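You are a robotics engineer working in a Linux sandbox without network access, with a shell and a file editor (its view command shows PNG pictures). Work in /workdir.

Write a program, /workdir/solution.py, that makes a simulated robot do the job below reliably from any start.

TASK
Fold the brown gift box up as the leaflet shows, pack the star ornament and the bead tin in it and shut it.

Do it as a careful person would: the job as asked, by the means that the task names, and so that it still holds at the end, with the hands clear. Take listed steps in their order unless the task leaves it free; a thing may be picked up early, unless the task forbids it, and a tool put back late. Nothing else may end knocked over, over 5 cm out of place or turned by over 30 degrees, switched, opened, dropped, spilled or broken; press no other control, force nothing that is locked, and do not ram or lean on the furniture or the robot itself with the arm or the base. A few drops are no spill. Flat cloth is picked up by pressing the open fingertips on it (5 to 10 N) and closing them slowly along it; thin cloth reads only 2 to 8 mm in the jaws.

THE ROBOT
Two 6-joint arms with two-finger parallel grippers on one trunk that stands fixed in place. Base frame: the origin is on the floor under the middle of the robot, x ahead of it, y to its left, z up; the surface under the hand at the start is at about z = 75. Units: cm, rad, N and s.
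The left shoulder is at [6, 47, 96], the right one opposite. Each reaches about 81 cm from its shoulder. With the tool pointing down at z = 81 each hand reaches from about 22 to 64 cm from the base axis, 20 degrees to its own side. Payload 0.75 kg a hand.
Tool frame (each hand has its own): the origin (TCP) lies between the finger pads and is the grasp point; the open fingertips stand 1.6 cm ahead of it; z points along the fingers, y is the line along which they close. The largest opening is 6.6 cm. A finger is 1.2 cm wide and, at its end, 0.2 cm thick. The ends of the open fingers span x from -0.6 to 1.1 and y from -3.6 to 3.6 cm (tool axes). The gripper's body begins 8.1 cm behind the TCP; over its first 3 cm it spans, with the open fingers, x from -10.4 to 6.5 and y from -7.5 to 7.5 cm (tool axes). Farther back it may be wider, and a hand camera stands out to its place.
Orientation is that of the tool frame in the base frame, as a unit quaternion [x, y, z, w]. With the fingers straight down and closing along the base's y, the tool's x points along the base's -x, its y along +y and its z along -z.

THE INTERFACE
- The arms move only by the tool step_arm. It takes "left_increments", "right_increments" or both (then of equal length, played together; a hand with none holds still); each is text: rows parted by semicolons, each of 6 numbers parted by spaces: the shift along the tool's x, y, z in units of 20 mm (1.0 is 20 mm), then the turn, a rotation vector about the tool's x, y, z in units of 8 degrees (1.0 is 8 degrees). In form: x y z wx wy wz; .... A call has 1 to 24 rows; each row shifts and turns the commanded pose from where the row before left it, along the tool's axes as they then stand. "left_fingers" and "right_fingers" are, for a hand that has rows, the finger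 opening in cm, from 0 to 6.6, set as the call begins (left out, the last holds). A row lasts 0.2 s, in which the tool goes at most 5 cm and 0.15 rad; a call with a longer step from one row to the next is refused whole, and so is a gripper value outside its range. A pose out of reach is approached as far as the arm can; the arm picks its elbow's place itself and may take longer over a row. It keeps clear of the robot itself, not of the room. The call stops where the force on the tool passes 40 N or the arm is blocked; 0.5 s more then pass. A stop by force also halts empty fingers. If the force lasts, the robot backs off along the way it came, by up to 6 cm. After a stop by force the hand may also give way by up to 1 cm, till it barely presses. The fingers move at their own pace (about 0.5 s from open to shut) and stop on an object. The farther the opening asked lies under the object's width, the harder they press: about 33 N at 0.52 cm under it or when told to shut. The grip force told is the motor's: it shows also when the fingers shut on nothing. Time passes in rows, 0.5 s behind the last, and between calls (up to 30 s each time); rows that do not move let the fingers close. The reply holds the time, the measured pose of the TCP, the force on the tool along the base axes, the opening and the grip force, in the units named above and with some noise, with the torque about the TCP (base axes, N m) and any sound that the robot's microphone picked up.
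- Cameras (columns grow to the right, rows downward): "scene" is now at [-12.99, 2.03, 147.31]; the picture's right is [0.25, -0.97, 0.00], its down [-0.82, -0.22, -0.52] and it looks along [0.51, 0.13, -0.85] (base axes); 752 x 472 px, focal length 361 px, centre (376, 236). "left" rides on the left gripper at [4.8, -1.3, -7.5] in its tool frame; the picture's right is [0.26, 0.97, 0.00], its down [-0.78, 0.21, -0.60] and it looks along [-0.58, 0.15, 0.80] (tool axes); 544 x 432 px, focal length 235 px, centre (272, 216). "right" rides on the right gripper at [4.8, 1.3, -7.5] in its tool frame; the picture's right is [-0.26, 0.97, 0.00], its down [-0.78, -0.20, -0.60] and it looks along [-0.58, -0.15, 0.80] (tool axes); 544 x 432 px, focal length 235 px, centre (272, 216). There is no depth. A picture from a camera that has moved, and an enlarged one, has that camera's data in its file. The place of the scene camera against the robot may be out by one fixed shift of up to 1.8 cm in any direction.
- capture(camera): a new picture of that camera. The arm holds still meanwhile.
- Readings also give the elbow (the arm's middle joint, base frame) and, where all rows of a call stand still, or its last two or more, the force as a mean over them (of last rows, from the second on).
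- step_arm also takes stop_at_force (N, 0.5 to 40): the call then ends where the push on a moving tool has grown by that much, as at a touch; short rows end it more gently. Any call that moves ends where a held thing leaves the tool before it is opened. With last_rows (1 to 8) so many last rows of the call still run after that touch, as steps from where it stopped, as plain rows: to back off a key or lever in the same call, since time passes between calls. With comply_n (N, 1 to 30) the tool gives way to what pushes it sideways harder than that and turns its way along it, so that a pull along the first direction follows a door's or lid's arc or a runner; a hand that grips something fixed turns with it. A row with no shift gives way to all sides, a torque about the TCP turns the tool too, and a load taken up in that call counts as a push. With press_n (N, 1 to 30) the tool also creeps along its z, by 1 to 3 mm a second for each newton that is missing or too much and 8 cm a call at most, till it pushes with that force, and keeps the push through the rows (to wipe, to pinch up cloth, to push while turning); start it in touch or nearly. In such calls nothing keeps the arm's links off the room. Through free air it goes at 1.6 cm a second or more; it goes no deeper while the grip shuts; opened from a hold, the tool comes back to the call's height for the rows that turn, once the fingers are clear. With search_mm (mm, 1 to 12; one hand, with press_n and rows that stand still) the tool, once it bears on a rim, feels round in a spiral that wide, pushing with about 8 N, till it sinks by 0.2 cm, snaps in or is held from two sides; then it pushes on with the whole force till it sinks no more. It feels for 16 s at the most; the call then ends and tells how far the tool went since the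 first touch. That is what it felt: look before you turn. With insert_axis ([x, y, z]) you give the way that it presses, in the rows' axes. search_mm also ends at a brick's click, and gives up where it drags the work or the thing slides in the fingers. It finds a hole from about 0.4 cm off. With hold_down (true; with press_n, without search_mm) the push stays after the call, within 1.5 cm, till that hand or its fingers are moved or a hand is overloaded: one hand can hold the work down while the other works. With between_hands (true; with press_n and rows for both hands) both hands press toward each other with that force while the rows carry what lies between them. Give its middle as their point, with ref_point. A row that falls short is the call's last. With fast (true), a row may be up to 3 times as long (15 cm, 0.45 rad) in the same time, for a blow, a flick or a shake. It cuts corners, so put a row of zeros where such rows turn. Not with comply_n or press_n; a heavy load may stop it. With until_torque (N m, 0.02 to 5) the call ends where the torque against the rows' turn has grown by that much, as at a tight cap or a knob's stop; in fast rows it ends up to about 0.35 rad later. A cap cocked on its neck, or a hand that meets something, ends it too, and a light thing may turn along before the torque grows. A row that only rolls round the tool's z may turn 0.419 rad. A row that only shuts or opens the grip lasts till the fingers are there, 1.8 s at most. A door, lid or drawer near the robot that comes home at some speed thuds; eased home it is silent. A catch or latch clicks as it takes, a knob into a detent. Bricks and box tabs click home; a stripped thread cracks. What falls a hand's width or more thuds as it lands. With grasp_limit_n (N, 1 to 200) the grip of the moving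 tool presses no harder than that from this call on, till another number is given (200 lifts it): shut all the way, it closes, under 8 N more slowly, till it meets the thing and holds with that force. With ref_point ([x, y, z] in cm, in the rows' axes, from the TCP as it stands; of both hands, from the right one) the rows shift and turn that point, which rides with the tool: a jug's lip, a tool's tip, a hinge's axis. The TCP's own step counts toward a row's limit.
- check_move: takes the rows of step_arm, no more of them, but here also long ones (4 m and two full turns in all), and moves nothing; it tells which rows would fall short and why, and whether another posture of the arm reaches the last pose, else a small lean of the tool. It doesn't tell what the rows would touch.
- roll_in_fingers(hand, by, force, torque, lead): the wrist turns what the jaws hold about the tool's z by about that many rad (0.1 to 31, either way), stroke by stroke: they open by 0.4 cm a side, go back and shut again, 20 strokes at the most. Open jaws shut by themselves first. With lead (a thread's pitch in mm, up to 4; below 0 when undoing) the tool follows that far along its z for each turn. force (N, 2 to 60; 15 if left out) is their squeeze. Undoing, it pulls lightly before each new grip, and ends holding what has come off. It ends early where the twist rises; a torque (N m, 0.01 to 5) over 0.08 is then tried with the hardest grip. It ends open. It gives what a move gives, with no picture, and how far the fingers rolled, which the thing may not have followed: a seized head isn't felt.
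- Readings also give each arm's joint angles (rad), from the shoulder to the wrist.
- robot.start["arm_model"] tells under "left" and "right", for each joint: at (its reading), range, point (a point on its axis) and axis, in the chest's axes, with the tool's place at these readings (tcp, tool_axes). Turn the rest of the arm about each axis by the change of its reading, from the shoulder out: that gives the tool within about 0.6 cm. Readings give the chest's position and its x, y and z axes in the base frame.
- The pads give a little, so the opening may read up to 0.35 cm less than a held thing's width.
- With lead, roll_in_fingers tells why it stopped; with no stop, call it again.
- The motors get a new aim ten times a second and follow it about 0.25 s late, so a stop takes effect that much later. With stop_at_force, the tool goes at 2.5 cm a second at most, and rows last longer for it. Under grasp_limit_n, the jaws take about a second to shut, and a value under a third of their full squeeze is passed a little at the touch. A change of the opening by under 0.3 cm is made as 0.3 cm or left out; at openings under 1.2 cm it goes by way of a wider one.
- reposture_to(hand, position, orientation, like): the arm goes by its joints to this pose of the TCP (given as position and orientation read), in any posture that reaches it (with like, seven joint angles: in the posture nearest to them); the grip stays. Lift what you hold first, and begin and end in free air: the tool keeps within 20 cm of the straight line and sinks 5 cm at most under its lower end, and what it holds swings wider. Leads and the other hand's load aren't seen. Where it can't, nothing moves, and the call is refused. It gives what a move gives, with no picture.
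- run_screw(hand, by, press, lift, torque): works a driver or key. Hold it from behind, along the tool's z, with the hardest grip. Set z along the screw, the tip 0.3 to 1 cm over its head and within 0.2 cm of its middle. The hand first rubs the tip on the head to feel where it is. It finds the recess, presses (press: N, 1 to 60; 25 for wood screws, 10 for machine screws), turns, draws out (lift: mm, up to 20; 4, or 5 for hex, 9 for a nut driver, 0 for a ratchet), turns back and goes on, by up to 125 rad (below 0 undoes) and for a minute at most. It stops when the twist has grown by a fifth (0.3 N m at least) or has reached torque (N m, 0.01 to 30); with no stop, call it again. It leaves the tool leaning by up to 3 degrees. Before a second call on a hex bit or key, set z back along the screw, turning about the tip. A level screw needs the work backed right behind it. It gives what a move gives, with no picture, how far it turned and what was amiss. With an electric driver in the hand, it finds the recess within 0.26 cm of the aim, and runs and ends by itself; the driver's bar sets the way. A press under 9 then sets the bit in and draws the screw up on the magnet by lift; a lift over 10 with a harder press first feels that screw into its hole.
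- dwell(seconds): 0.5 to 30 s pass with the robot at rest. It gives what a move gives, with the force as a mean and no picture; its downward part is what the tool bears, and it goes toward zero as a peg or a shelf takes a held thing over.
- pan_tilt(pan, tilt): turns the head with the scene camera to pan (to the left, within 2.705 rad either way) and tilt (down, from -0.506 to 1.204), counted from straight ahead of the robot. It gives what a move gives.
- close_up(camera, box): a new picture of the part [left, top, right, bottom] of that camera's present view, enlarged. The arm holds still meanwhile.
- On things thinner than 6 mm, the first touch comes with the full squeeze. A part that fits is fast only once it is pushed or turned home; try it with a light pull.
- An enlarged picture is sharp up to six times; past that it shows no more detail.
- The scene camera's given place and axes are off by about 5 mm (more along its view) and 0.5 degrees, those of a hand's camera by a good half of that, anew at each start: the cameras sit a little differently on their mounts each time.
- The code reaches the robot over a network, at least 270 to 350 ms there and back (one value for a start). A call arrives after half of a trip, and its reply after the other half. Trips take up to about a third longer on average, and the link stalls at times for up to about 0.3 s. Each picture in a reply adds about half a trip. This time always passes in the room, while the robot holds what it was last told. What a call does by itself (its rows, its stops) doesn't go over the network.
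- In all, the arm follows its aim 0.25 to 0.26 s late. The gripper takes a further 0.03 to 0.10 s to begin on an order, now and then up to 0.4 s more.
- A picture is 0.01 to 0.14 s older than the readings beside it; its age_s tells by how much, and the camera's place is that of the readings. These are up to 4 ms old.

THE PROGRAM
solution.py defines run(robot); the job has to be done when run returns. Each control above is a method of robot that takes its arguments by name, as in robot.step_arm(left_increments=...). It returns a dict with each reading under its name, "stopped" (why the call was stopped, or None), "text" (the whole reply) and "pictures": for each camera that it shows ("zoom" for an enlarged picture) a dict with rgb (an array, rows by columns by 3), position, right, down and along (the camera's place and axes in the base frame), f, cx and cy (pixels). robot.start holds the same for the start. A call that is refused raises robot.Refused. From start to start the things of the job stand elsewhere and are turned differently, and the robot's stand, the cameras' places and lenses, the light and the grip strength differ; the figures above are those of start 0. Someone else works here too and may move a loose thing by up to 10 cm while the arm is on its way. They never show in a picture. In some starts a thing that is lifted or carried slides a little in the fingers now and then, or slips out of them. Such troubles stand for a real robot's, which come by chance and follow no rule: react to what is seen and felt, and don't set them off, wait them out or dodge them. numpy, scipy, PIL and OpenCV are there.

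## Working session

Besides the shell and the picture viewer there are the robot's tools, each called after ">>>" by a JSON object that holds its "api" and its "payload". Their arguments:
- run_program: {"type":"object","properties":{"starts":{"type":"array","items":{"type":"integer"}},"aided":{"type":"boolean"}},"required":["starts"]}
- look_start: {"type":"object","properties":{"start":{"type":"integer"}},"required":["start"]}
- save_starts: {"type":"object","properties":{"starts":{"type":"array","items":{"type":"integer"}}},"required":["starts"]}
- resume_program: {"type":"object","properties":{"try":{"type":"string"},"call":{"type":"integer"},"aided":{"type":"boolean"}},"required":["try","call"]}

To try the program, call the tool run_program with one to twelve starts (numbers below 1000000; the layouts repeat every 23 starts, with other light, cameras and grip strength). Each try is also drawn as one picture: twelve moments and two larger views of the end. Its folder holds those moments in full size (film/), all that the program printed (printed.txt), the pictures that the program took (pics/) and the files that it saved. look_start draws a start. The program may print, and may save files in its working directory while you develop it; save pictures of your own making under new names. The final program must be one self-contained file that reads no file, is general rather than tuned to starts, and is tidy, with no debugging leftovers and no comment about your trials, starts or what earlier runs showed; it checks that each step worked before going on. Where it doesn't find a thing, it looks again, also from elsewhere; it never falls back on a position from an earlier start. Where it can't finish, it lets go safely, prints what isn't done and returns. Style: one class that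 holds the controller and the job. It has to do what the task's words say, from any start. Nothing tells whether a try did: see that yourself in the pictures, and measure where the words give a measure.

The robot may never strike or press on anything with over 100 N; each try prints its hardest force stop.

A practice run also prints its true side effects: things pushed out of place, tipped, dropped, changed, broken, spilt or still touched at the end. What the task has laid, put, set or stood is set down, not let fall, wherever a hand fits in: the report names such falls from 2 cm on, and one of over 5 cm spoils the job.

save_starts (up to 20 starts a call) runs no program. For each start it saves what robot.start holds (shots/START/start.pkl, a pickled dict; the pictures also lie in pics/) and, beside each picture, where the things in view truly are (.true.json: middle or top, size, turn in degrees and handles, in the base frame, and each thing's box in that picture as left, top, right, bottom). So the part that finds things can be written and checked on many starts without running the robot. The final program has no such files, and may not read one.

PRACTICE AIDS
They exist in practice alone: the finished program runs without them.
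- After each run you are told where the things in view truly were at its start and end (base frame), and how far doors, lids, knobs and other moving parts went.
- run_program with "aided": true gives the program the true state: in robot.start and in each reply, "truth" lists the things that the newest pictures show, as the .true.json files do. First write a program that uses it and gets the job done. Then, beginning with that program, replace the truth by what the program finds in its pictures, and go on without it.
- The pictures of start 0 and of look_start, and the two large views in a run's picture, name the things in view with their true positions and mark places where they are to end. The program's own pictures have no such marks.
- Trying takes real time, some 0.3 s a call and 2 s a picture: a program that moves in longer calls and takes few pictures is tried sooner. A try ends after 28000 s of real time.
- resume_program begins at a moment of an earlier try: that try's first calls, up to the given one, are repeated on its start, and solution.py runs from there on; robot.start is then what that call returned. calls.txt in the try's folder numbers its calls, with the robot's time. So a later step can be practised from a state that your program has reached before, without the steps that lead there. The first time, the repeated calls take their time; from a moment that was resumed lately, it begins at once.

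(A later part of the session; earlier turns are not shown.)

View /workdir/runs/095_start242/film.png

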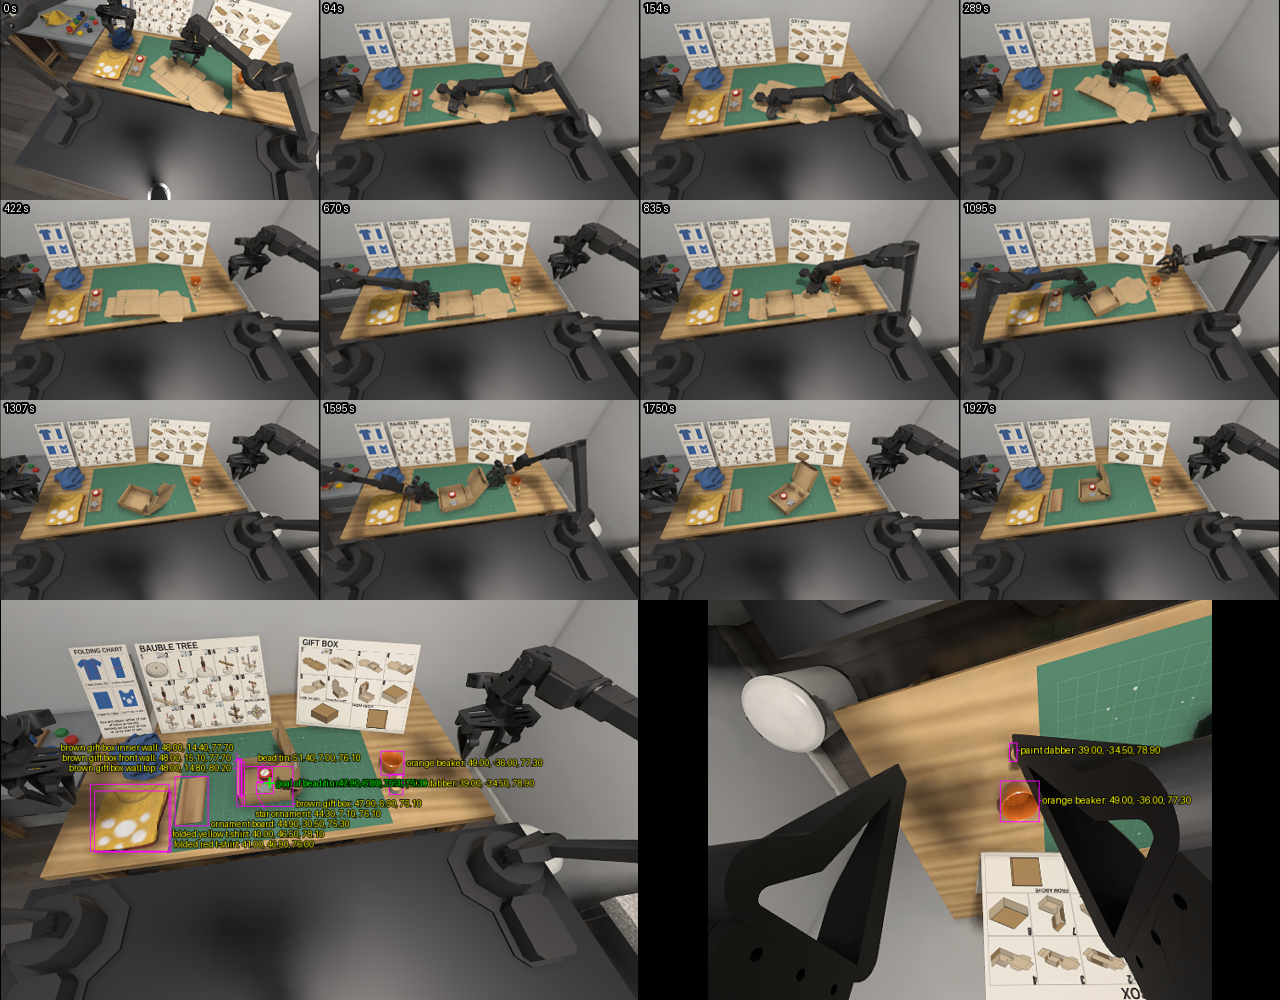

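```bash
cd /workdir; cat src/d_vision.py
```

```text
    # ------------------------------------------------------------------------ the eyes

    def camera_pose(self, view):
        error = self.state[ERRORS[view.camera]]
        askew = twist((0, 0, 0), error[3:6])
        if view.camera == 'scene':
            return shift(*error[:3]) @ view.pose @ askew
        mount = self.arms[view.camera].mount
        return self.tool(view.camera, view.joints) @ inverse(TIP_TO_TOOL) @ askew @ TIP_TO_TOOL @ mount

    def pixels(self, view, points):
        return project(view, inverse(self.camera_pose(view)), points)

    def snap(self, camera, around=None):
        """Take a picture; that of the scene camera is enlarged around the given points, else around the box."""
        if camera == 'scene':
            rims = np.vstack([rim_points(self.shape()), rim_points({**self.shape(), **self.unsure})])
            seen = self.pixels(self.head, apply(self.box(), rims) if around is None else around)
            low, high = seen.min(0) - 14, seen.max(0) + 14
            corners = np.r_[np.maximum(low, 0), np.minimum(high, self.head.size)]
            picture = self.call('close_up', camera=camera, box=[int(value) for value in corners])['pictures']['zoom']
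        else:
            picture = self.call('capture', camera=camera)['pictures'][camera]
        view = develop(camera, picture)
        if camera != 'scene':
            view.joints = self.joints(camera)
            if self.arms[camera].mount is None:
                self.arms[camera].mount = camera_mount(view)
        return view

    def evidence(self, view):
        """+1 for card on the mat, -1 for bare mat, 0 for what tells nothing."""
        if self.mat is None:
            return view.card - view.green
        camera, (width, height) = self.camera_pose(view), view.size
        rays = np.c_[(grid(range(0, height, 4), range(0, width, 4))[:, ::-1] + 1.5 - view.centre) / view.focus,
                     np.ones(-(-width // 4) * -(-height // 4))] @ camera[:3, :3].T
        ground = camera[:3, 3] + rays * ((camera[2, 3] - MAT_HEIGHT) / np.maximum(-rays[:, 2], 1e-3))[:, None]
        free = ((ground[:, :2] > self.mat[0] + 1) & (ground[:, :2] < self.mat[1] - 1)).all(1)
        free &= clearance(ground[:, None], 1., self.clutter) > 0
        free = cv2.resize(free.reshape(-1, -(-width // 4)).astype(np.float32), (width, height))
        return view.card * free - view.green

    def search(self, view, image, points, weights, place, height, spans, steps):
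        """The place (x, y, yaw) near a guess where weighted points collect the most from an image, and that sum."""
        camera = inverse(self.camera_pose(view))
        scale = view.focus / max(5., np.linalg.norm(apply(camera, [(*place[:2], height)])))
        for step in steps:
            soft = np.pad(cv2.GaussianBlur(image, (0, 0), max(.5, .4 * step[0] * scale)), 1)
            offsets = grid(*(np.arange(-round(span / size), round(span / size) + 1) * size
                             for span, size in zip(spans, (step[0], *step))))
            scores = []
            for part in np.array_split(offsets, len(offsets) // 2000 + 1):
                seen = project(view, camera @ lying(place + part, height), points)
                column, row = np.moveaxis(np.clip(np.rint(seen), -1, view.size).astype(int) + 1, -1, 0)
                scores.append(soft[row, column] @ weights)
            scores = np.concatenate(scores)
            best = np.argmax(scores - .002 * np.linalg.norm(offsets / (1, 1, 5), axis=1) / step[0] ** .5)
            place, spans = place + offsets[best], (step[0], step[0], min(spans[2], step[1]))
        return place, scores[best]

    def sight_box(self, view, spans):
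        """Find the box roughly by its silhouette and pull the estimate toward it; tells how well it matched."""
        shape, camera = self.shape(), self.camera_pose(view)
        eye, bare = (inverse(self.box()) @ camera)[:3, 3], ~carried_by(self.unsure)[PIECES.panel]
        for state in (shape, {**shape, **self.unsure}):
            bare &= np.isinf(first_hit(panel_frames(state), eye, rim_points(shape, -.5), -1))
        points = np.vstack([rim_points(shape, inset)[bare] for inset in (.5, -.5)])
        steps = [step for step in ((1.6, 6), (.6, 2), (.25, .8)) if step[0] < spans[0] / 2]
        place, score = self.search(view, self.evidence(view), points, np.repeat((1, -1), bare.sum()) / len(points),
                                   self.state[PLACE].copy(), MAT_HEIGHT, spans, steps)
        if view.camera == 'scene':
            self.state[PLACE] = place
            return score
        rays, prior = apply(inverse(camera) @ lying(place, MAT_HEIGHT), points), (self.state.copy(), inverse(self.spread))
        inside = (np.abs(project(view, np.eye(4), rays) / view.size - .5) < .5).all(1)
        for _ in range(3):
            camera, model = self.camera_pose(view), apply(self.box(), points[inside])
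            ways = [unit(np.cross(rays[inside] @ camera[:3, :3].T, camera[:3, axis])) for axis in (0, 1)]
            self.update([(self.sensitivity(view, model, across, 0), ((camera[:3, 3] - model) * across).sum(1), np.ones(len(model)))
                         for across in ways], *prior)
        return score

    def sensitivity(self, view, points, across, panels):
        """How far points of the box seem to move along `across` for each number of the estimate."""
        def about(pivots, axes):
            return np.einsum('ni,nki->nk', across, np.cross(axes, points[:, None] - pivots))

        frames, camera = self.box() @ panel_frames(self.shape()), self.camera_pose(view)
        rates = np.zeros((len(points), len(self.state)))
        rates[:, PLACE] = np.c_[across[:, :2], np.radians(about(frames[0, :3, 3], [(0, 0, 1)]))]
        rates[:, ANGLES] = np.radians(about(frames[1:, :3, 3], frames[1:, :3, 0])) * CARRIES[panels, 1:]
        if view.camera == 'scene':
            rates[:, ERRORS['scene']] = -np.c_[across, about(camera[:3, 3], camera[:3, :3].T)]
        else:
            error = self.state[ERRORS[view.camera]]
            tips = self.tool(view.camera, view.joints) @ inverse(TIP_TO_TOOL)
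            pivots, axes = joint_axes(view.camera, view.joints + error[6:])
            rates[:, ERRORS[view.camera]] = -np.c_[across, about(tips[:3, 3], tips[:3, :3].T), about(pivots + error[:3], axes)]
        return rates

    def update(self, rows, prior, information):
        """One Gauss-Newton step on rows of (sensitivity, offset, weight); gives the new information matrix."""
        rates, offsets, weights = (np.concatenate(part) for part in zip(*rows))
        total = information + rates.T @ (rates * weights[:, None])
        self.state += np.linalg.solve(total, rates.T @ (weights * offsets) + information @ (prior - self.state))
        return total

    def edges(self, view, shape, panels, reach):
        """Look for the visible outline pieces of some panels within about `reach` of where they should be."""
        camera, frames = self.camera_pose(view), self.box() @ panel_frames(shape)
        eye, chosen = camera[:3, 3], np.flatnonzero(panels[PIECES.panel])
        frame = frames[PIECES.panel[chosen]]
        along, outward, points = (np.einsum('nij,nj->ni', frame[:, :3, :3], part[chosen])
                                  for part in (PIECES.along, PIECES.outward, PIECES.centre))
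        points = points + frame[:, :3, 3]
        across = unit(np.cross(along, points - eye))
        across *= np.sign((across * outward).sum(1))[:, None]
        slant = (frame[:, :3, 2] * across).sum(1)
        points = points + frame[:, :3, 2] * np.sign(slant)[:, None] * CARD / 2
        cut_face = CARD * np.abs(slant) * (((eye - points) * outward).sum(1) > 0)
        depth = first_hit(frames, eye, points + .06 * across, PIECES.panel[chosen])
        distance, bare = (points - eye) @ camera[:3, 2], np.isinf(depth)
        inside = (np.abs(project(view, inverse(camera), points) / view.size - .5) < .485).all(1)
        keep = inside & (distance > 3) & (depth > -.25) & (bare | ~PIECES.crease[chosen])
        chosen, points, along, across, cut_face, distance, bare = (
            part[keep] for part in (chosen, points, along, across, cut_face, distance, bare))
        step = np.maximum(.06, distance / view.focus)[:, None]
        count = int(np.clip(2.2 * reach / .06, 3, 30)) + 7
        offsets = np.arange(-count, count + 1) * step
        lines = points[:, None] + along[:, None] * (PIECES.size[chosen, None] * np.linspace(-.4, .4, 6))[..., None]
        seen = project(view, inverse(camera), lines[:, None] + (offsets[..., None] * across[:, None])[:, :, None])
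        score = edge_scores(view, seen, bare, np.rint(cut_face[:, None] / step).astype(int))
        peak = (score[:, 1:-1] >= score[:, :-2]) & (score[:, 1:-1] > score[:, 2:])
        gated = score[:, 1:-1] * peak * np.exp(-.5 * (offsets[:, 1:-1] / np.maximum(reach, 1.2 * step)) ** 2)
        rows, best = np.arange(len(score)), gated.argmax(1) + 1
        before, at, after = (score[rows, best + k] for k in (-1, 0, 1))
        offset = offsets[rows, best] + step[:, 0] * np.clip(.5 * (before - after) / np.minimum(before - 2 * at + after, -1e-6), -.5, .5)
        return Record(panel=PIECES.panel[chosen], size=PIECES.size[chosen], points=points, across=across, offset=offset,
                      strength=np.minimum(gated.max(1, initial=0), 1), pixel=distance / view.focus,
                      open=sample(view.open, seen[:, count]).mean(1) > .9)

    def agreement(self, view, shape, panels, par=.3):
        """By how much a picture shows the outline just where it should be, over a share of its length that counts as par."""
        found = self.edges(view, shape, panels, .12)
        return (found.size * found.open * (found.strength - par)).sum()

    def fit(self, views, panels, reaches, nudge=0.):
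        """Refine the whole estimate on the edges of some panels; gives the new information matrix."""
        prior, information = self.state.copy(), inverse(self.spread)
        self.state += nudge
        for reach in reaches:
            rows = []
            for view in views:
                found = self.edges(view, self.shape(), panels, reach)
                weight = found.size * (found.strength > .2) * found.strength / (.15 ** 2 + (1.5 * found.pixel) ** 2)
                weight /= 1 + (found.offset / (reach / 2.5 + found.pixel / 2)) ** 2
                rows.append((self.sensitivity(view, found.points, found.across, found.panel), found.offset, weight))
            total = self.update(rows, prior, information)
        return total

    def coverage(self, view, shape, evidence):
        """The evidence for card inside the box's outline, in square cm."""
        corners = np.vstack([apply(self.box() @ panel_frames(shape) @ shift(z=z), np.pad(OUTLINES, ((0, 0), (0, 0), (0, 1))))
                             for z in (-CARD / 2, CARD / 2)])
        camera = inverse(self.camera_pose(view))
        mask = np.zeros(evidence.shape, np.uint8)
        for outline in apply(camera, corners):
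            outline = clip_near(outline)
            if len(outline):
                cv2.fillPoly(mask, [np.rint(8 * project(view, np.eye(4), outline)).astype(np.int32)], 1, shift=3)
        distance = np.linalg.norm(apply(camera, self.box()[None, :3, 3]))
        return cv2.sumElems(evidence * mask)[0] * (distance / view.focus) ** 2

    def scan(self, views):
        """Try the unsure creases at all their angles, from how they should be and from how they were; keep the best."""
        names, expected = [name for name in NAMES if name in self.unsure], self.shape()
        evidence = [self.evidence(view) for view in views]

        def support(creases, shape):
            seen = sum(self.agreement(view, shape, carried_by(creases)) + .5 * self.coverage(view, shape, image)
                       for view, image in zip(views, evidence))
            return seen - sum(min(abs(shape[name] - expected[name]), 20) for name in names) / 10

        def improve(shape):
            for name in [name for name in names if name != 'top'] * min(len(names), 2):
                trials = [{**shape, name: angle} for angle in np.r_[np.arange(-12, 97, 2.5), shape[name] + np.arange(-5, 6)]]
                child = {'back': 'lid', 'lid': 'flap', 'front': 'inner'}.get(name)
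                if child in names:
                    trials += [{**trial, child: shape[child] + shape[name] - trial[name]} for trial in trials[::2]]
                shape = max(trials, key=partial(support, [name]))
            return shape

        starts = [expected, {**expected, **self.unsure}][:len(names)]
        self.state[ANGLES] = list(max(map(improve, starts), key=partial(support, names)).values())

    def register(self, views):
        """Fit all panels. In a new posture an arm may err by more than the search for edges reaches, so try other starts too."""
        state, spread = self.state, self.spread

        def outcome(view=None, aside=None):
            self.state, self.spread, nudge = state.copy(), spread.copy(), np.zeros(len(state))
            if view:
                self.doubt(ERRORS[view.camera], np.multiply(ARM_DOUBT, .7))
                nudge[ERRORS[view.camera]][:3] = self.camera_pose(view)[:3, :2] @ aside
            information = self.fit(views, EVERY_PANEL, (.5, .35, .25, .18, .14, .14), nudge)
            score = sum(self.agreement(each, self.shape(), EVERY_PANEL) for each in views) - 6 * bool(view)
            return Record(score=score, state=self.state, spread=inverse(information))

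        best = outcome()
        for view in views:
            for distance, par in ((.9, .7), (1.8, .6)) if view.camera in HANDS else ():
                self.state = best.state
                if self.agreement(view, self.shape(), EVERY_PANEL, par) < 0:
                    others = [outcome(view, aside) for aside in grid(*[(-distance, 0, distance)] * 2)]
                    best = max(best, *others, key=lambda result: result.score)
        self.state, self.spread = best.state, best.spread

    def refit(self, views, searching=False):
        """Bring the estimate up to date from pictures taken while the box lay still; a search settles the unsure creases."""
        self.doubt(PLACE, (.25, .25, 1) if self.engaged else (1, 1, 3))
        self.doubt(ANGLES, [12. if name in self.unsure and name != 'top' else 1.5 for name in NAMES[1:]])
        for name in ('top', 'inner') if self.locked() else ():
            index = ANGLES.start + NAMES.index(name) - 1
            self.spread[index] = self.spread[:, index] = 0
            self.state[index], self.spread[index, index] = 90, .1
        for view in views:
            self.doubt(ERRORS[view.camera], 0 if view.camera == 'scene' else ARM_DRIFT)
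        if searching and self.unsure:
            self.fit(views, ~carried_by(self.unsure), (1.2, .8, .5, .3, .2))
            self.scan(views)
            self.unsure = {}
        self.register(views)

    def shows_lying(self, camera, reach):
        """Whether a new picture shows the box lying within about `reach` of where it lay; the estimate stays as it is."""
        view, panels, kept = self.snap(camera), ~carried_by(self.unsure), (self.state.copy(), self.spread.copy())
        self.doubt(PLACE, (1, 1, 3))
        self.fit([view], panels, np.geomspace(reach, .14, 6))
        agreement = self.agreement(view, self.shape(), panels)
        self.state, self.spread = kept
        return agreement > 0

    def locate(self):
        """Look for the box all over the mat, turning the head till it is seen."""
        for pan, tilt in ((-.15, .95), (-.45, .9), (.2, .9), (0, .7)):
            self.call('pan_tilt', pan=pan, tilt=tilt)
            self.state[PLACE] = 0
            if self.survey():
                self.state[PLACE] = (*self.mat.mean(0), 0)
                if self.sight_box(self.head, (*np.ptp(self.mat, axis=0) / 2 - 5, 180)) > LEAST_MATCH:
                    return
        raise RuntimeError('the box is not to be seen')

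    def look_down(self):
        """A picture from the head in which the box has been sighted, and whether the box lay where it was thought to."""
        stayed = True
        for _ in range(3):
            before, view = self.state[PLACE].copy(), self.snap('scene')
            if self.sight_box(view, (13, 13, 30)) < LEAST_MATCH:
                self.clear_away()
                self.locate()
            elif np.abs((self.state[PLACE] - before) / (1.5, 1.5, 5)).max() < 1:
                break
            stayed = False
        return view, stayed

    def survey(self):
        """Find the mat and what else lies on it; whatever is beyond its sides counts as occupied."""
        self.head = view = develop('scene', self.call('capture', camera='scene')['pictures']['scene'])
        xs, ys = np.arange(18, 90, .5), np.arange(-75, 55, .5)
        seen = self.pixels(view, grid(xs, ys, [MAT_HEIGHT])).reshape(len(xs), len(ys), 2)
        green = cv2.morphologyEx((sample(view.green, seen) > .5).astype(np.uint8), cv2.MORPH_CLOSE, np.ones((3, 3)))
        _, labels, stats, _ = cv2.connectedComponentsWithStats(green)
        rows, columns = np.nonzero(green.astype(bool) & (stats[labels, cv2.CC_STAT_AREA] > 200))
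        if not len(rows):
            return False
        self.mat = np.percentile(np.c_[xs[rows], ys[columns]], (.3, 99.7), axis=0)
        (near, right), (far, left) = self.mat
        self.clutter = []
        if self.state[PLACE].any():
            ground = grid(xs, ys, [MAT_HEIGHT])
            rays = unit(ground - self.camera_pose(view)[:3, 3])
            box = clearance((ground[:, None] - rays[:, None] * np.arange(0, 26, 1.5)[:, None]), 1.1,
                            panel_blocks(self.shape(), self.box())) < 0
            other = ((ground[:, :2] > self.mat[0] + .7) & (ground[:, :2] < (min(far, 62), left - .7))).all(1) & ~box
            other = other.reshape(green.shape) & ~green.astype(bool)
            other = cv2.morphologyEx(other.astype(np.uint8), cv2.MORPH_OPEN, np.ones((5, 5)))
            for contour in cv2.findContours(other, cv2.RETR_EXTERNAL, cv2.CHAIN_APPROX_SIMPLE)[0]:
                centre, size, yaw = cv2.minAreaRect(np.c_[xs[contour[:, 0, 1]], ys[contour[:, 0, 0]]].astype(np.float32))
                half = np.array(size) / 2 + .3
                self.clutter.append(block((*-half, -1), (*half, 2.4), shift(*centre, MAT_HEIGHT) @ rz(yaw)))
        self.bounds = [block((-99, -199, 0), (19, 199, 84.5)), block((far - 1, -199, 0), (199, 199, 140)),
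                       block((30, -199, 0), (199, right - 2, 85)), block((0, left + 1, 0), (199, 199, 81))]
        self.obstacles = self.bounds + [(frame, low - .5, high + .5) for frame, low, high in self.clutter]
        return True

    def find_thing(self, name, view, guess, spans):
        """Where the star or the tin is seen, with the height that it stands at, or None."""
        thing = THINGS[name]

        def match(look):
            place, height, reach = np.array(guess, float), MAT_HEIGHT + BOARD_HEIGHT, (*spans, thing.twist)
            for steps in ([(.7, 12), (.2, 4)], [(.2, 3), (.07, 1)]):
                place, score = self.search(view, getattr(view, thing.colour), *look, place, height, reach, steps)
                height, reach = self.floor(place), (.8, .8, min(thing.twist, 6))
            return Record(place=place, height=height, score=score)

        found = max(map(match, thing.looks), key=lambda found: found.score)
        return found if found.score > .45 else None

    def floor(self, place):
        """The height of what lies under a place: the base of the box, the board or the mat."""
        point = np.array([(*place[:2], MAT_HEIGHT)])
        if np.abs(apply(inverse(self.box()), point)[0, :2]).max() < 7.6:
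            return MAT_HEIGHT + CARD
        boards = [part for part in self.clutter if part[2][:2].max() > 6.5]
        return MAT_HEIGHT + BOARD_HEIGHT * (clearance(point, 0, boards) < 0)
```

```bash
cd /workdir; ls runs/095_start242/pics | tail -12; ls runs/095_start242/film; cat tools/vis.py | head -40; cat tools/mont.py
```

```text
952_left.json
952_left.png
953_zoom.json
953_zoom.png
954_zoom.json
954_zoom.png
955_left.json
955_left.png
957_zoom.json
957_zoom.png
958_zoom.json
958_zoom.png
00_0s.png
01_94s.png
02_154s.png
03_289s.png
04_422s.png
05_670s.png
06_835s.png
07_1095s.png
08_1307s.png
09_1595s.png
10_1750s.png
11_1927s.png
"""Offline replay of saved fits. usage: vis.py run fitno... (draws overlay) | import"""
import sys,glob; sys.path.insert(0,'/workdir')
from devrun import *
START=pickle.load(open('/workdir/shots/0/start.pkl','rb'))
J=GiftBoxJob(Record(start=START))
def load(path):
    r=pickle.load(open(path,'rb')); J.state=r['state'].copy(); J.spread=r['spread'].copy(); J.mat=r['mat']; J.clutter=r['clutter']
    J.unsure=dict(r['unsure']) if isinstance(r['unsure'],dict) else None
    if J.unsure is None:
        n=int(path[-7:-4]); prev=path[:-7]+'%03d.pkl'%(n-1)
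        old=pickle.load(open(prev,'rb'))['after'] if os.path.exists(prev) else r['state']
        J.unsure={k:old[3+NAMES.index(k)-1] for k in r['unsure']}
    for h in HANDS: J.arms[h].mount=r['mount'][h]
    views=[]
    for v in r['views']:
        p=dict(v['pic']); p['rgb']=cv2.imdecode(p['rgb'],1); w=develop(v['camera'],p); w.joints=v['joints']; w.rgb=p['rgb']; views.append(w)
    T=parse([v['truth'] for v in sorted(r['views'],key=lambda v:v['camera'])]); return r,views,T
def draw(view,reach=.14,shape=None):
    k=float(os.environ.get('K',1)); im=cv2.resize(view.rgb[...,::-1],None,fx=k,fy=k,interpolation=cv2.INTER_CUBIC)
    f=J.edges(view,shape or J.shape(),np.ones(len(NAMES),bool),reach)
    a=(J.pixels(view,f.points)+.5)*k-.5; b=(J.pixels(view,f.points+f.across*f.offset[:,None])+.5)*k-.5
    for p,q,s in zip(a,b,f.strength):
        cv2.circle(im,tuple(np.rint(p*8).astype(int)),12,(255,0,0) if s>.2 else (0,0,255),-1,cv2.LINE_AA,3)
        if s>.2: cv2.circle(im,tuple(np.rint(q*8).astype(int)),8,(0,255,255),-1,cv2.LINE_AA,3)
    return im
def errs(T,names=None):
    e={n:J.angle(n)-x for n,x in T.angles.items()}
    if 'top' in e and 'inner' in e: e['inner']+=e.pop('top')
    return e
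def show(T,r):
    e=errs(T); return '%s '%(J.state[PLACE]-T.place if T.place is not None else '')+' '.join('%s=%.0f(%+.0f)'%(SHORT[n],T.angles[n],x) for n,x in e.items() if n in r['unsure'] or abs(x)>2.5)
if __name__=='__main__':
    ims=[]
    for n in sys.argv[2:]:
        r,views,T=load(glob.glob('/workdir/runs/%s*/fit%03d.pkl'%(sys.argv[1],int(n)))[0]); t=time.time(); J.refit(views,r.get('released',True)); print(n,show(T,r),'%.1fs'%(time.time()-t)); ims+=[draw(v) for v in views if v.camera[0] in os.environ.get('C','slr')]
    W=max(i.shape[1] for i in ims); H=max(i.shape[0] for i in ims); ims=[np.pad(i,((0,H-i.shape[0]),(0,W-i.shape[1]),(0,0))) for i in ims]; ims+=[ims[0]*0]*(len(ims)%2*(len(ims)>1))
    cv2.imwrite('/workdir/m.png',np.vstack([np.hstack(ims[k:k+2]) for k in range(0,len(ims),2)]))
import sys
from PIL import Image
# usage: mont.py out ncols [rot] files...
out=sys.argv[1]; n=int(sys.argv[2]); fs=sys.argv[3:]
rot=0
if fs[0]=='rot': rot=180; fs=fs[1:]
a=[Image.open(f).convert('RGB').rotate(rot) for f in fs]
w=max(i.width for i in a); h=max(i.height for i in a)
im=Image.new('RGB',(w*n,h*((len(a)+n-1)//n)))
for k,i in enumerate(a): im.paste(i,((k%n)*w,(k//n)*h))
im.save(out)
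```

```bash
cd /workdir; cd runs/095_start242/pics; ls *.png | tail -14; python /workdir/tools/mont.py /workdir/m.png 3 $(ls *.png | tail -11 | head -9)
```

```text
901_zoom.png
903_left.png
904_zoom.png
943_left.png
944_right.png
948_zoom.png
949_zoom.png
950_scene.png
952_left.png
953_zoom.png
954_zoom.png
955_left.png
957_zoom.png
958_zoom.png
```

View /workdir/m.png

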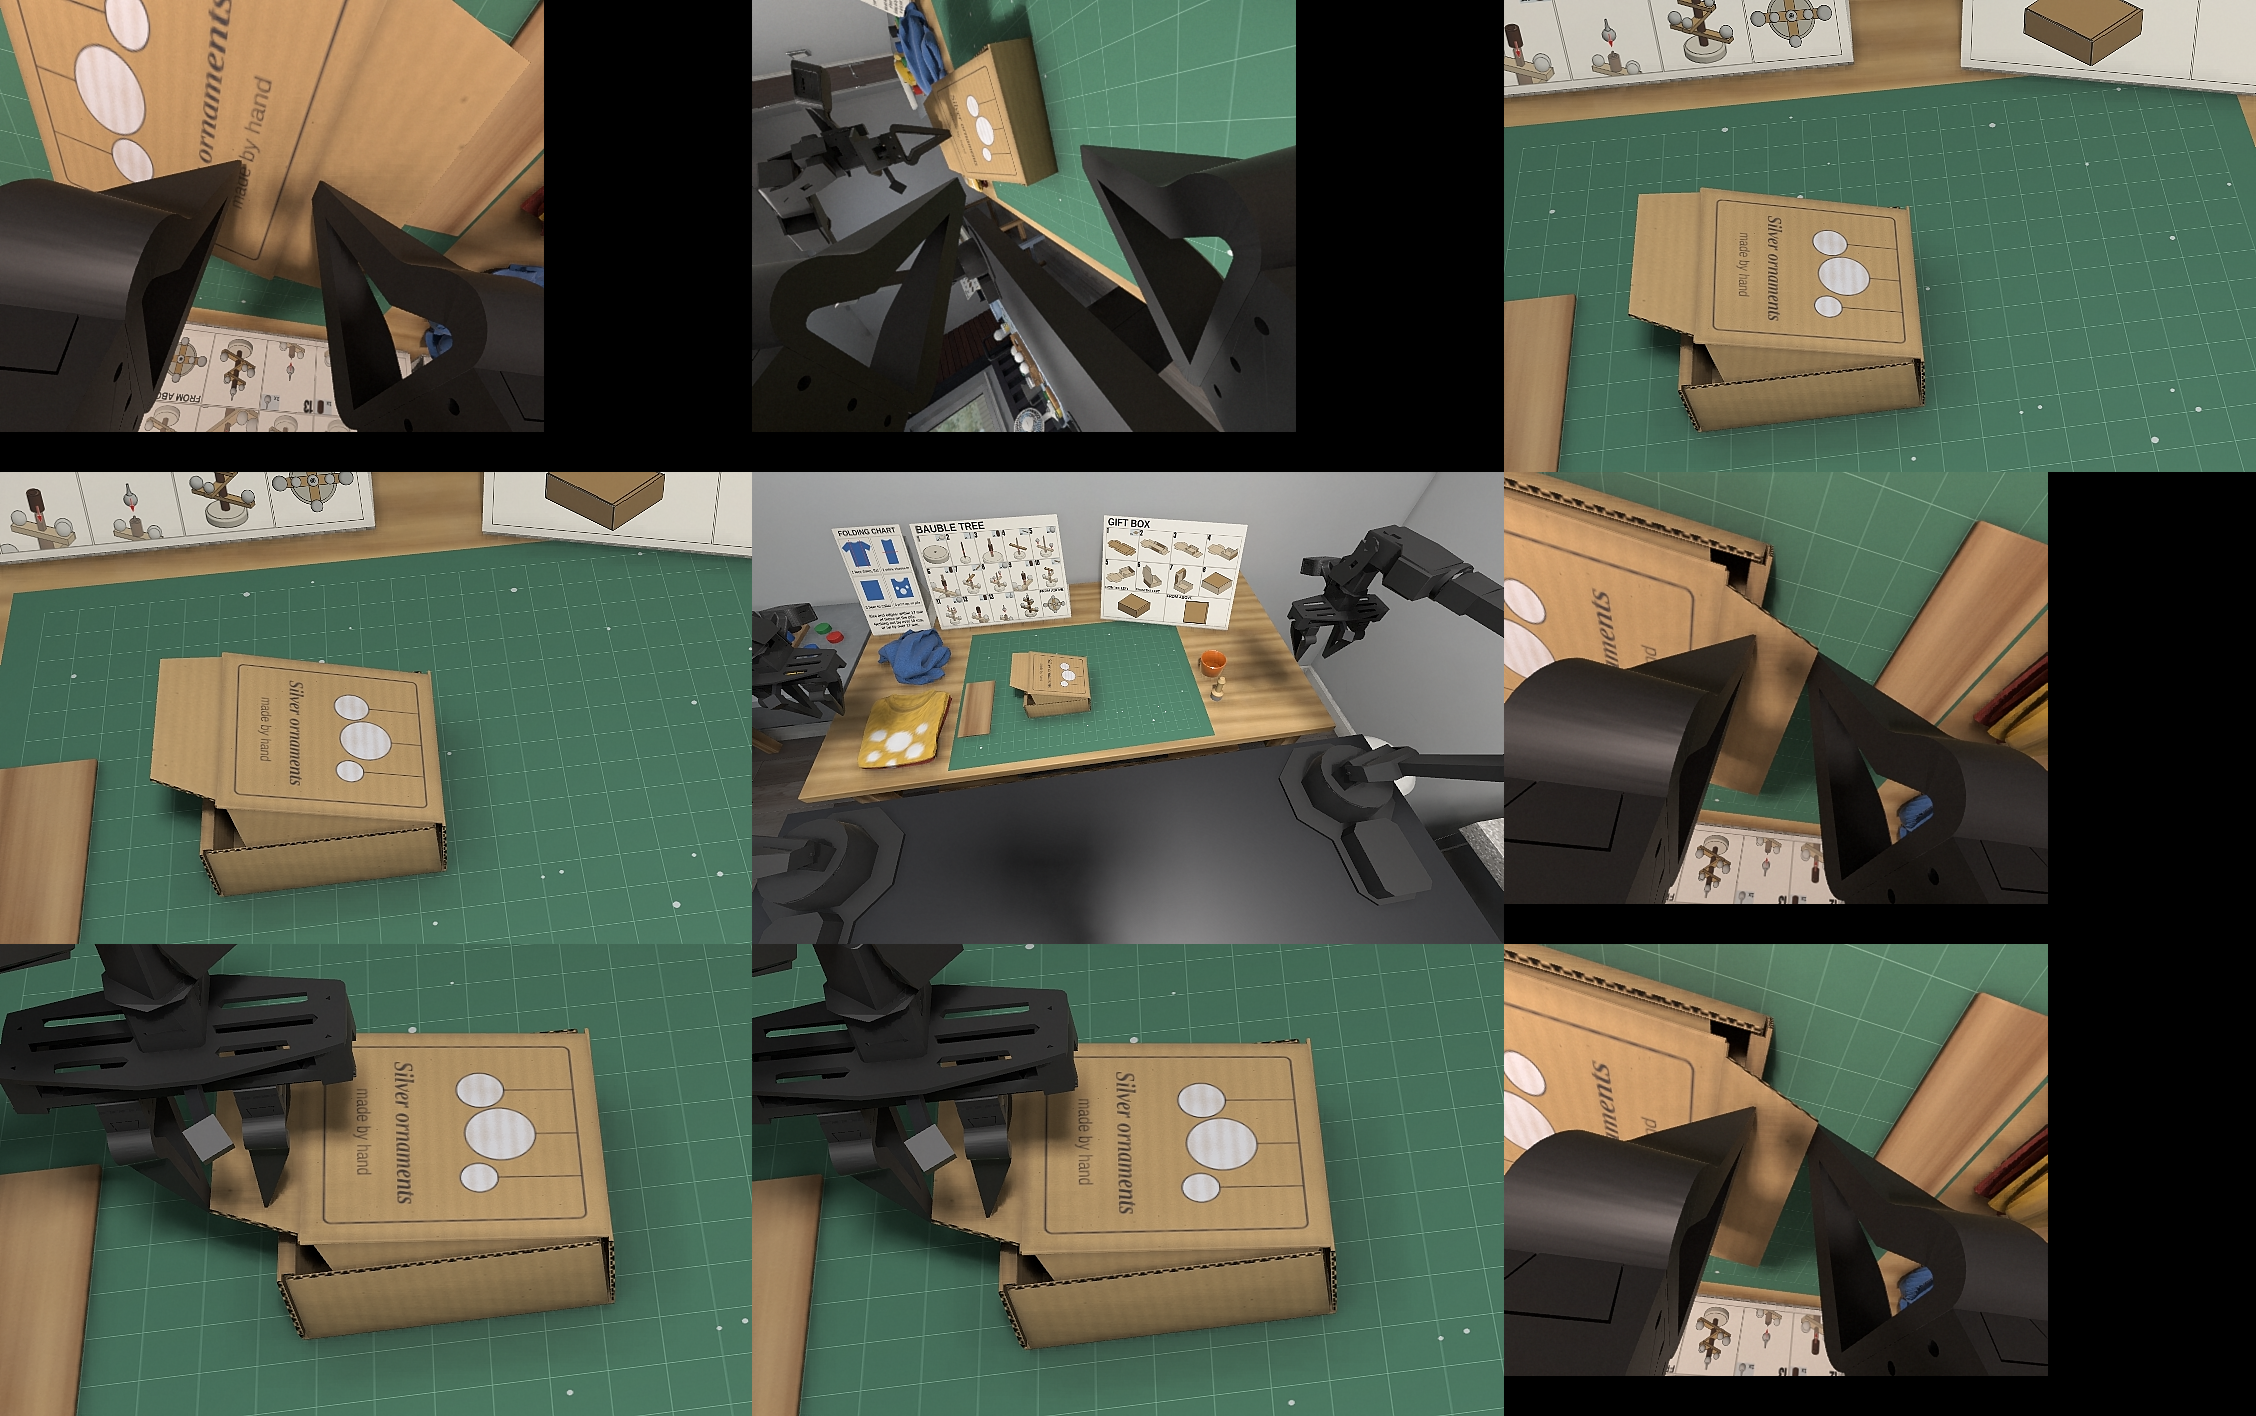

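```bash
cd /workdir; cd runs/095_start242/pics; python /workdir/tools/mont.py /workdir/m.png 2 957_zoom.png 958_zoom.png 901_zoom.png 904_zoom.png; tail -22 ../calls.txt | cut -c1-200
```

```text
881 1876.1 s step_arm
882 1878.9 s step_arm
883 1883.2 s step_arm
884 1884.9 s step_arm
885 1889.6 s step_arm
886 1891.1 s step_arm
887 1891.5 s capture
888 1892.0 s capture
889 1897.0 s step_arm
890 1902.8 s step_arm
891 1904.8 s step_arm
892 1905.2 s close_up
893 1905.7 s close_up
894 1912.2 s capture
895 1918.3 s step_arm
896 1918.7 s capture
897 1919.2 s close_up
898 1919.8 s close_up
899 1920.4 s capture
900 1925.3 s step_arm
901 1925.6 s close_up
902 1926.2 s close_up
```

View /workdir/m.png

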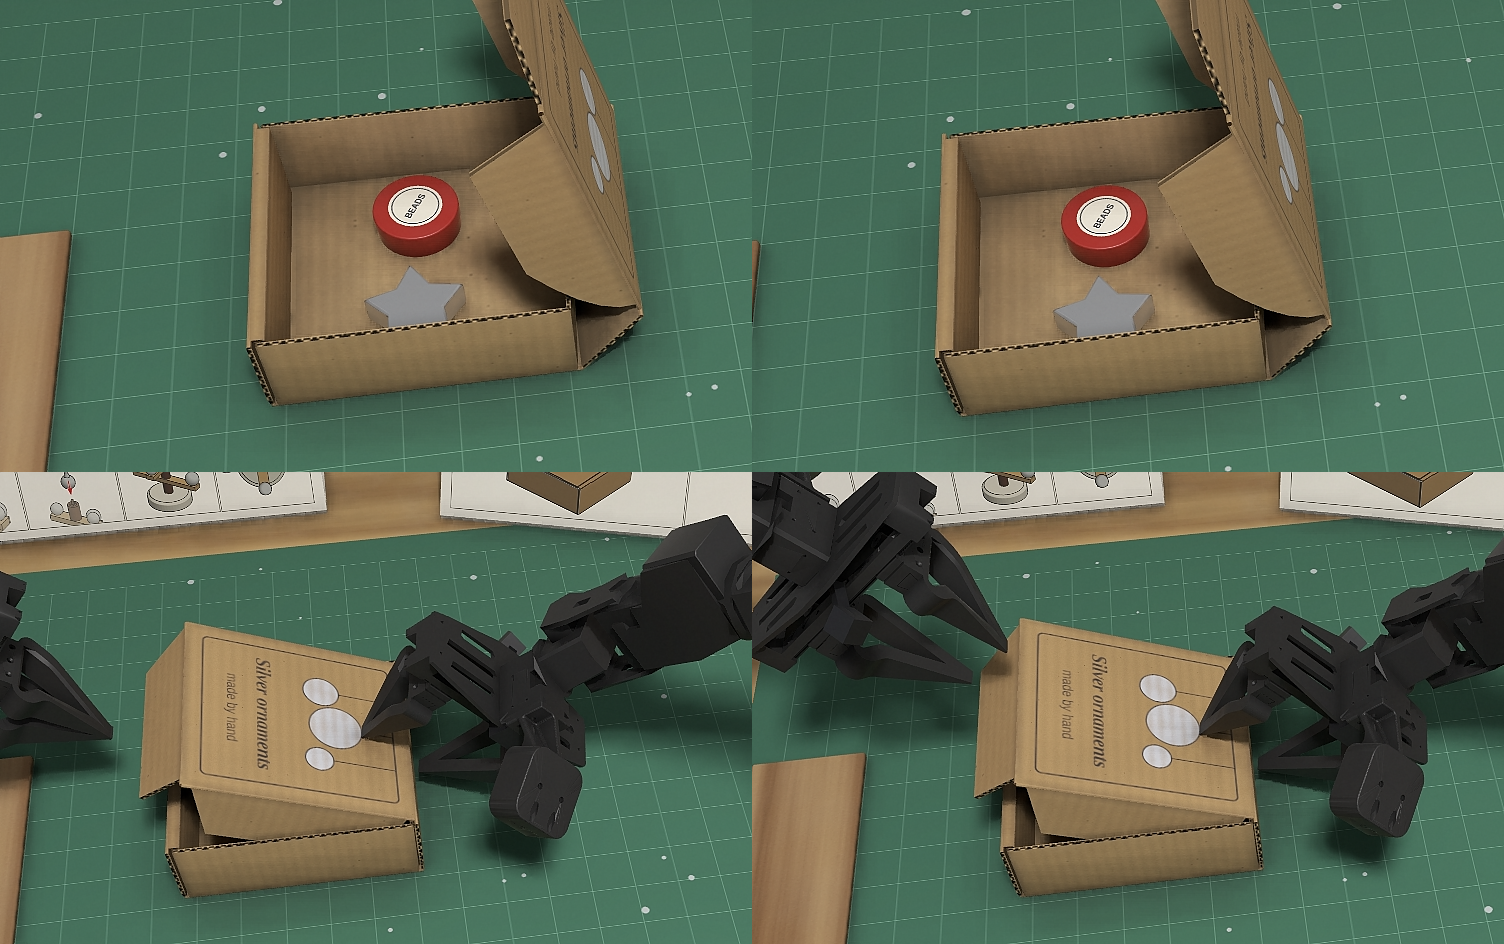

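```bash
cd /workdir; cat src/a_geometry.py | sed -n 1,298p
```

```text
"""Fold the gift box, pack the star ornament and the bead tin in it, and shut it.

Lengths are in cm, forces in N, joint angles in rad, all other angles in degrees.
Poses are 4x4 matrices. The box frame lies on the mat under the middle of the base,
its y toward the front wall. A tip frame lies between the ends of the fingers and has
the tool's axes, give or take a half turn. All paths are tip frames in the box frame.
"""
import re
from functools import partial
from types import SimpleNamespace as Record

import cv2
import numpy as np
from scipy.spatial.distance import cdist
from scipy.spatial.transform import Rotation

# ---------------------------------------------------------------------------- poses and margins

BARRED = 20  # the cost of what cannot be done


def shift(x=0., y=0., z=0.):
    offset = np.stack(np.broadcast_arrays(x, y, z), -1)
    pose = np.tile(np.eye(4), offset.shape[:-1] + (1, 1))
    pose[..., :3, 3] = offset
    return pose


def sin(degrees):
    return np.sin(np.radians(degrees))


def cos(degrees):
    return np.cos(np.radians(degrees))


def turn(axis, degrees):
    i, j = (axis + 1) % 3, (axis + 2) % 3
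    pose = np.tile(np.eye(4), np.shape(degrees) + (1, 1))
    pose[..., i, i] = pose[..., j, j] = cos(degrees)
    pose[..., j, i], pose[..., i, j] = sin(degrees), -sin(degrees)
    return pose


def rx(degrees):
    return turn(0, degrees)


def ry(degrees):
    return turn(1, degrees)


def rz(degrees):
    return turn(2, degrees)


def twist(offset, rotation_vector):
    pose = shift(*offset)
    pose[:3, :3] = Rotation.from_rotvec(rotation_vector).as_matrix()
    return pose


def rotation_between(a, b):
    return Rotation.from_matrix(a[:3, :3].T @ b[:3, :3]).as_rotvec()


def blend(a, b, part):
    pose = a @ twist((0, 0, 0), part * rotation_between(a, b))
    pose[:3, 3] += part * (b[:3, 3] - a[:3, 3])
    return pose


def inverse(pose):
    return np.linalg.inv(pose)


def apply(pose, points):
    return np.asarray(points, float) @ np.swapaxes(pose[..., :3, :3], -1, -2) + pose[..., None, :3, 3]


def unit(vectors):
    return vectors / (np.linalg.norm(vectors, axis=-1, keepdims=True) + 1e-9)


def grid(*axes):
    return np.stack([axis.ravel() for axis in np.meshgrid(*axes, indexing='ij')], -1).astype(float)


def lying(places, height):
    """The poses of things that lie at (x, y, yaw)."""
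    return shift(places[..., 0], places[..., 1], height) @ rz(places[..., 2])


def place_of(pose):
    return np.array([pose[0, 3], pose[1, 3], np.degrees(np.arctan2(pose[1, 0], pose[0, 0]))])


def block(low, high, pose=np.eye(4)):
    return inverse(pose), np.array(low, float), np.array(high, float)


def clearance(centres, radii, blocks):
    """The least gap between a set of balls (the last axis but one) and any of the blocks."""
    points, gap = centres.reshape(-1, 3).T, np.full(centres.size // 3, 99.)
    for frame, low, high in blocks:
        beyond = np.abs(frame[:3, :3] @ points + (frame[:3, 3] - (low + high) / 2)[:, None]) - (high - low)[:, None] / 2
        gap = np.minimum(gap, np.linalg.norm(np.maximum(beyond, 0), axis=0) + np.minimum(beyond.max(0), 0))
    return (gap.reshape(centres.shape[:-1]) - radii).min(-1)


def shortfall(value, wanted):
    """A cost that rises as a margin sinks below what is wanted, and jumps where it is gone."""
    return 3 * np.clip(1 - value / wanted, 0, 1) ** 2 + np.where(value < 0, BARRED - 10 * value / wanted, 0)


# ---------------------------------------------------------------------------- the robot

HANDS = ('left', 'right')
SHOULDER = {'left': np.array([6., 47., 96.]), 'right': np.array([6., -47., 96.])}
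UPPER_ARM, FOREARM, HAND_LENGTH, CRANK = 30.585, 30., 19.98, .1958
JOINT_RANGE = np.array([(-3.05, 3.05), (-1.81, 1.22), (.2, 3.1), (-3.05, 3.05), (.24, 2.199), (-3.05, 3.05)])
JOINT_STIFFNESS = np.array([95, 230, 180, 55, 80, 20]) * 100.  # N cm per rad
WIDE = 6.6
DOWN = ry(180)
TIP_TO_TOOL = shift(-.38, 0, -1.6)
TIP_HALF_WIDTH = .53
PARKED = {'left': shift(26, 42, 104) @ DOWN, 'right': shift(26, -42, 104) @ DOWN}
# Balls (x, y, z, radius) in the tool frame that enclose the gripper's body and a shut finger.
BODY = np.array([(0, y, -9.6, 2) for y in (-6, -3, 0, 3, 6)]
                + [(4.8, 0, -7.7, 2), (-4, 0, -10.5, 2.6), (-8, 0, -10.5, 2.6),
                   (0, 0, -13, 3), (0, 0, -16.5, 3.3), (0, 0, -20, 3.5)])
FINGER = np.array([(.3, .7, -6, 1.6), (.3, .5, -3.5, 1.1), (.35, .3, -1.2, .8), (.38, .1, 1, .6)])
FOREARM_RADIUS = 3.8
ARM_GUARD = 1.5  # the robot lets the balls of two arms come no nearer


def forward(hand, joints):
    """The frames of the six joints, then that of the tool."""
    q = np.moveaxis(np.degrees(joints), -1, 0)
    crank = np.degrees(CRANK)
    links = (shift(*SHOULDER[hand]) @ rz(q[0]), ry(q[1] + crank), shift(z=UPPER_ARM) @ ry(q[2] - crank),
             shift(z=FOREARM) @ rz(q[3]), ry(q[4]), rz(q[5]), shift(z=HAND_LENGTH))
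    frames = [links[0]]
    for link in links[1:]:
        frames.append(frames[-1] @ link)
    return frames


def joint_axes(hand, joints):
    frames = forward(hand, joints)
    axes = [frame[:3, axis] for frame, axis in zip(frames, (2, 1, 1, 2, 1, 2))]
    return np.array([frame[:3, 3] for frame in frames[:6]]), np.array(axes)


def backward(hand, tool):
    """The joint angles for a tool pose, and by how much the arm could still stretch."""
    wrist = tool[..., :3, 3] - HAND_LENGTH * tool[..., :3, 2] - SHOULDER[hand]
    span = np.linalg.norm(wrist, axis=-1)
    slack = UPPER_ARM + FOREARM - span
    span = np.clip(span, 1, UPPER_ARM + FOREARM - 1e-6)
    slope = np.arctan2(np.hypot(wrist[..., 0], wrist[..., 1]), wrist[..., 2])
    upper = slope - np.arccos((UPPER_ARM ** 2 + span ** 2 - FOREARM ** 2) / (2 * UPPER_ARM * span))
    fore = slope + np.arccos((FOREARM ** 2 + span ** 2 - UPPER_ARM ** 2) / (2 * FOREARM * span))
    waist = np.arctan2(wrist[..., 1], wrist[..., 0])
    x, y, z = np.moveaxis(tool[..., :3, :3], (-2, -1), (0, 1))
    x, y = np.cos(waist) * x + np.sin(waist) * y, np.cos(waist) * y - np.sin(waist) * x
    x, z = np.cos(fore) * x - np.sin(fore) * z, np.sin(fore) * x + np.cos(fore) * z
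    return np.stack([waist, upper - CRANK, fore - upper + CRANK, np.arctan2(y[2], x[2]),
                     np.arccos(np.clip(z[2], -1, 1)), np.arctan2(z[1], -z[0])], -1), slack


def joint_margin(joints):
    """How far the joints are from their stops and the wrist from being straight; the elbow counts as slack."""
    margins = np.minimum(joints - JOINT_RANGE[:, 0], JOINT_RANGE[:, 1] - joints)
    return np.min([margins[..., joint] for joint in (0, 1, 3, 4, 5)], 0)


def increments(poses):
    """The rows of step_arm that lead from each pose to the next."""
    rows = (np.r_[(inverse(a) @ b)[:3, 3] / 2, np.degrees(rotation_between(a, b)) / 8] for a, b in zip(poses, poses[1:]))
    return ';'.join(' '.join(f'{number:.5f}' for number in row) for row in rows)


def hand_balls(opening):
    finger = FINGER + (0, opening / 2, 0, 0)
    return np.vstack([BODY, np.stack([finger, finger * (1, -1, 1, 1)], 1).reshape(-1, 4)])


def arm_balls(hand, tool, opening):
    """The centres and radii of balls that enclose a hand and its forearm."""
    balls = hand_balls(opening)
    elbow, wrist = (frame[..., None, :3, 3] for frame in forward(hand, backward(hand, tool)[0])[2:4])
    forearm = wrist + (elbow - wrist) * np.linspace(.2, 1, 5)[:, None]
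    return np.concatenate([forearm, apply(tool, balls[:, :3])], -2), np.r_[[FOREARM_RADIUS] * 5, balls[:, 3]]


def arm_gaps(mine, theirs):
    """The least gap between each of one arm's paths and each of the other's, both given as balls."""
    (centres, radii), (others, other_radii) = mine, theirs
    gaps = []
    for path in centres:
        distances = cdist(path.reshape(-1, 3), others.reshape(-1, 3)).reshape(path.shape[:2] + others.shape[:3])
        gaps.append(((distances.min(0) - radii[:, None, None, None]).min(0) - other_radii).min((1, 2)))
    return np.array(gaps)


# ---------------------------------------------------------------------------- the box

MAT_HEIGHT, CARD = 75., .3
TABLE = block((0, -199, 0), (199, 199, MAT_HEIGHT))
SIDES = {'right': -1, 'left': 1}


def box_panels():
    """Each panel has its hinge on its own x axis and runs out along y; `end` is the way of x toward its free end."""
    panels = {}

    def add(name, parent, heading, distance, outline, end=0):
        outline = np.array(outline, float)
        outline = outline * (end, 1) if end else np.vstack([outline, outline[::-1] * (-1, 1)])
        panels[name] = Record(parent=parent, hinge=rz(heading) @ shift(y=distance), end=end,
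                              outline=outline[::end or 1], length=outline[:, 1].max(),
                              chain=(panels[parent].chain if parent else ()) + (name,))

    add('base', None, 0, 0, [(7.65, -8.15), (7.65, 8.15)])
    add('front', 'base', 0, 8.15, [(7.65, 0), (7.8, .45), (7.8, 5.11)])
    add('top', 'front', 0, 5.11, [(7.35, 0), (7.35, .68)])
    add('inner', 'top', 0, .68, [(7.35, 0), (7.1, 4.88), (5.85, 4.88), (5.7, 5.18), (2.55, 5.18), (2.4, 4.88)])
    add('back', 'base', 180, 8.15, [(7.65, 0), (7.65, 5.11)])
    add('lid', 'back', 0, 5.11, [(7.25, 0), (7.25, 15.24)])
    add('flap', 'lid', 0, 15.24, [(6.8, 0), (5.6, 4.17)])
    for side, sign in SIDES.items():
        add(f'{side} side', 'base', -90 * sign, 7.65, [(7.83, 0), (7.83, 5.12)])
        add(f'{side} front ear', f'{side} side', 90 * sign, 7.82,
            [(.28, 0), (4.9, 0), (4.9, 4.08), (3.85, 6.01), (.28, 6.01)], sign)
        add(f'{side} back ear', f'{side} side', -90 * sign, 7.82,
            [(.28, 0), (4.9, 0), (4.9, 3.78), (3.9, 5.7), (.28, 5.7)], -sign)
        add(f'{side} wing', 'lid', 90 * sign, 7.18,
            [(.54, 0), (14.54, 0), (12.84, 4.37), (5.15, 4.37), (3.24, 3.34), (1.69, 2.17), (.7, 1.02)], sign)
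    return panels


PANELS = box_panels()
NAMES = list(PANELS)
# OUTLINES holds the corners of all panels; CARRIES[i, j] tells whether crease j moves panel i.
OUTLINES = np.array([np.pad(p.outline, ((0, 12 - len(p.outline)), (0, 0)), 'edge') for p in PANELS.values()])
CARRIES = np.array([[name in panel.chain for name in NAMES] for panel in PANELS.values()])
EVERY_PANEL = np.ones(len(NAMES), bool)


def carried_by(creases):
    return CARRIES[:, [NAMES.index(name) for name in creases]].any(1)


def panel_frame(name, shape):
    """The frame of a panel in the box frame; `shape` holds the angles of the creases."""
    frame = shift(z=CARD / 2)
    for link in PANELS[name].chain[1:]:
        frame = frame @ PANELS[link].hinge @ rx(shape.get(link, 0.))
    return frame


def panel_frames(shape):
    frames = {'base': shift(z=CARD / 2)}
    for name in NAMES[1:]:
        frames[name] = frames[PANELS[name].parent] @ PANELS[name].hinge @ rx(shape.get(name, 0.))
    return np.array(list(frames.values()))


def panel_blocks(shape, pose=np.eye(4), but=()):
    return [block((*panel.outline.min(0), -CARD / 2), (*panel.outline.max(0), CARD / 2), pose @ frame)
            for (name, panel), frame in zip(PANELS.items(), panel_frames(shape)) if name not in but]


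def outline_pieces(length=1.5):
    """The outlines of all panels, cut into short straight pieces."""
    pieces = []
    for index, (name, panel) in enumerate(PANELS.items()):
        hinges = [inverse(child.hinge) for child in PANELS.values() if child.parent == name]
        hinges += [np.eye(4)] if panel.parent else []
        for start, end in zip(panel.outline, np.roll(panel.outline, -1, 0)):
            size = np.linalg.norm(end - start)
            count = round(size / length) or int(size > .6)
            for k in range(count):
                centre = np.r_[start + (end - start) * (k + .5) / count, 0]
                crease = any(abs(apply(hinge, [centre])[0, 1]) < .1 for hinge in hinges)
                pieces.append((index, centre, np.r_[end - start, 0] / size, size / count, crease))
    panel, centre, along, size, crease = map(np.array, zip(*pieces))
    return Record(panel=panel, centre=centre, along=along, outward=np.cross(along, (0, 0, 1)), size=size, crease=crease)


PIECES = outline_pieces()


def rim_points(shape, inset=0.):
    """Points along the outlines of the panels, in the box frame."""
    points = PIECES.centre - inset * PIECES.outward
    return apply(panel_frames(shape)[PIECES.panel], points[:, None])[:, 0]
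```

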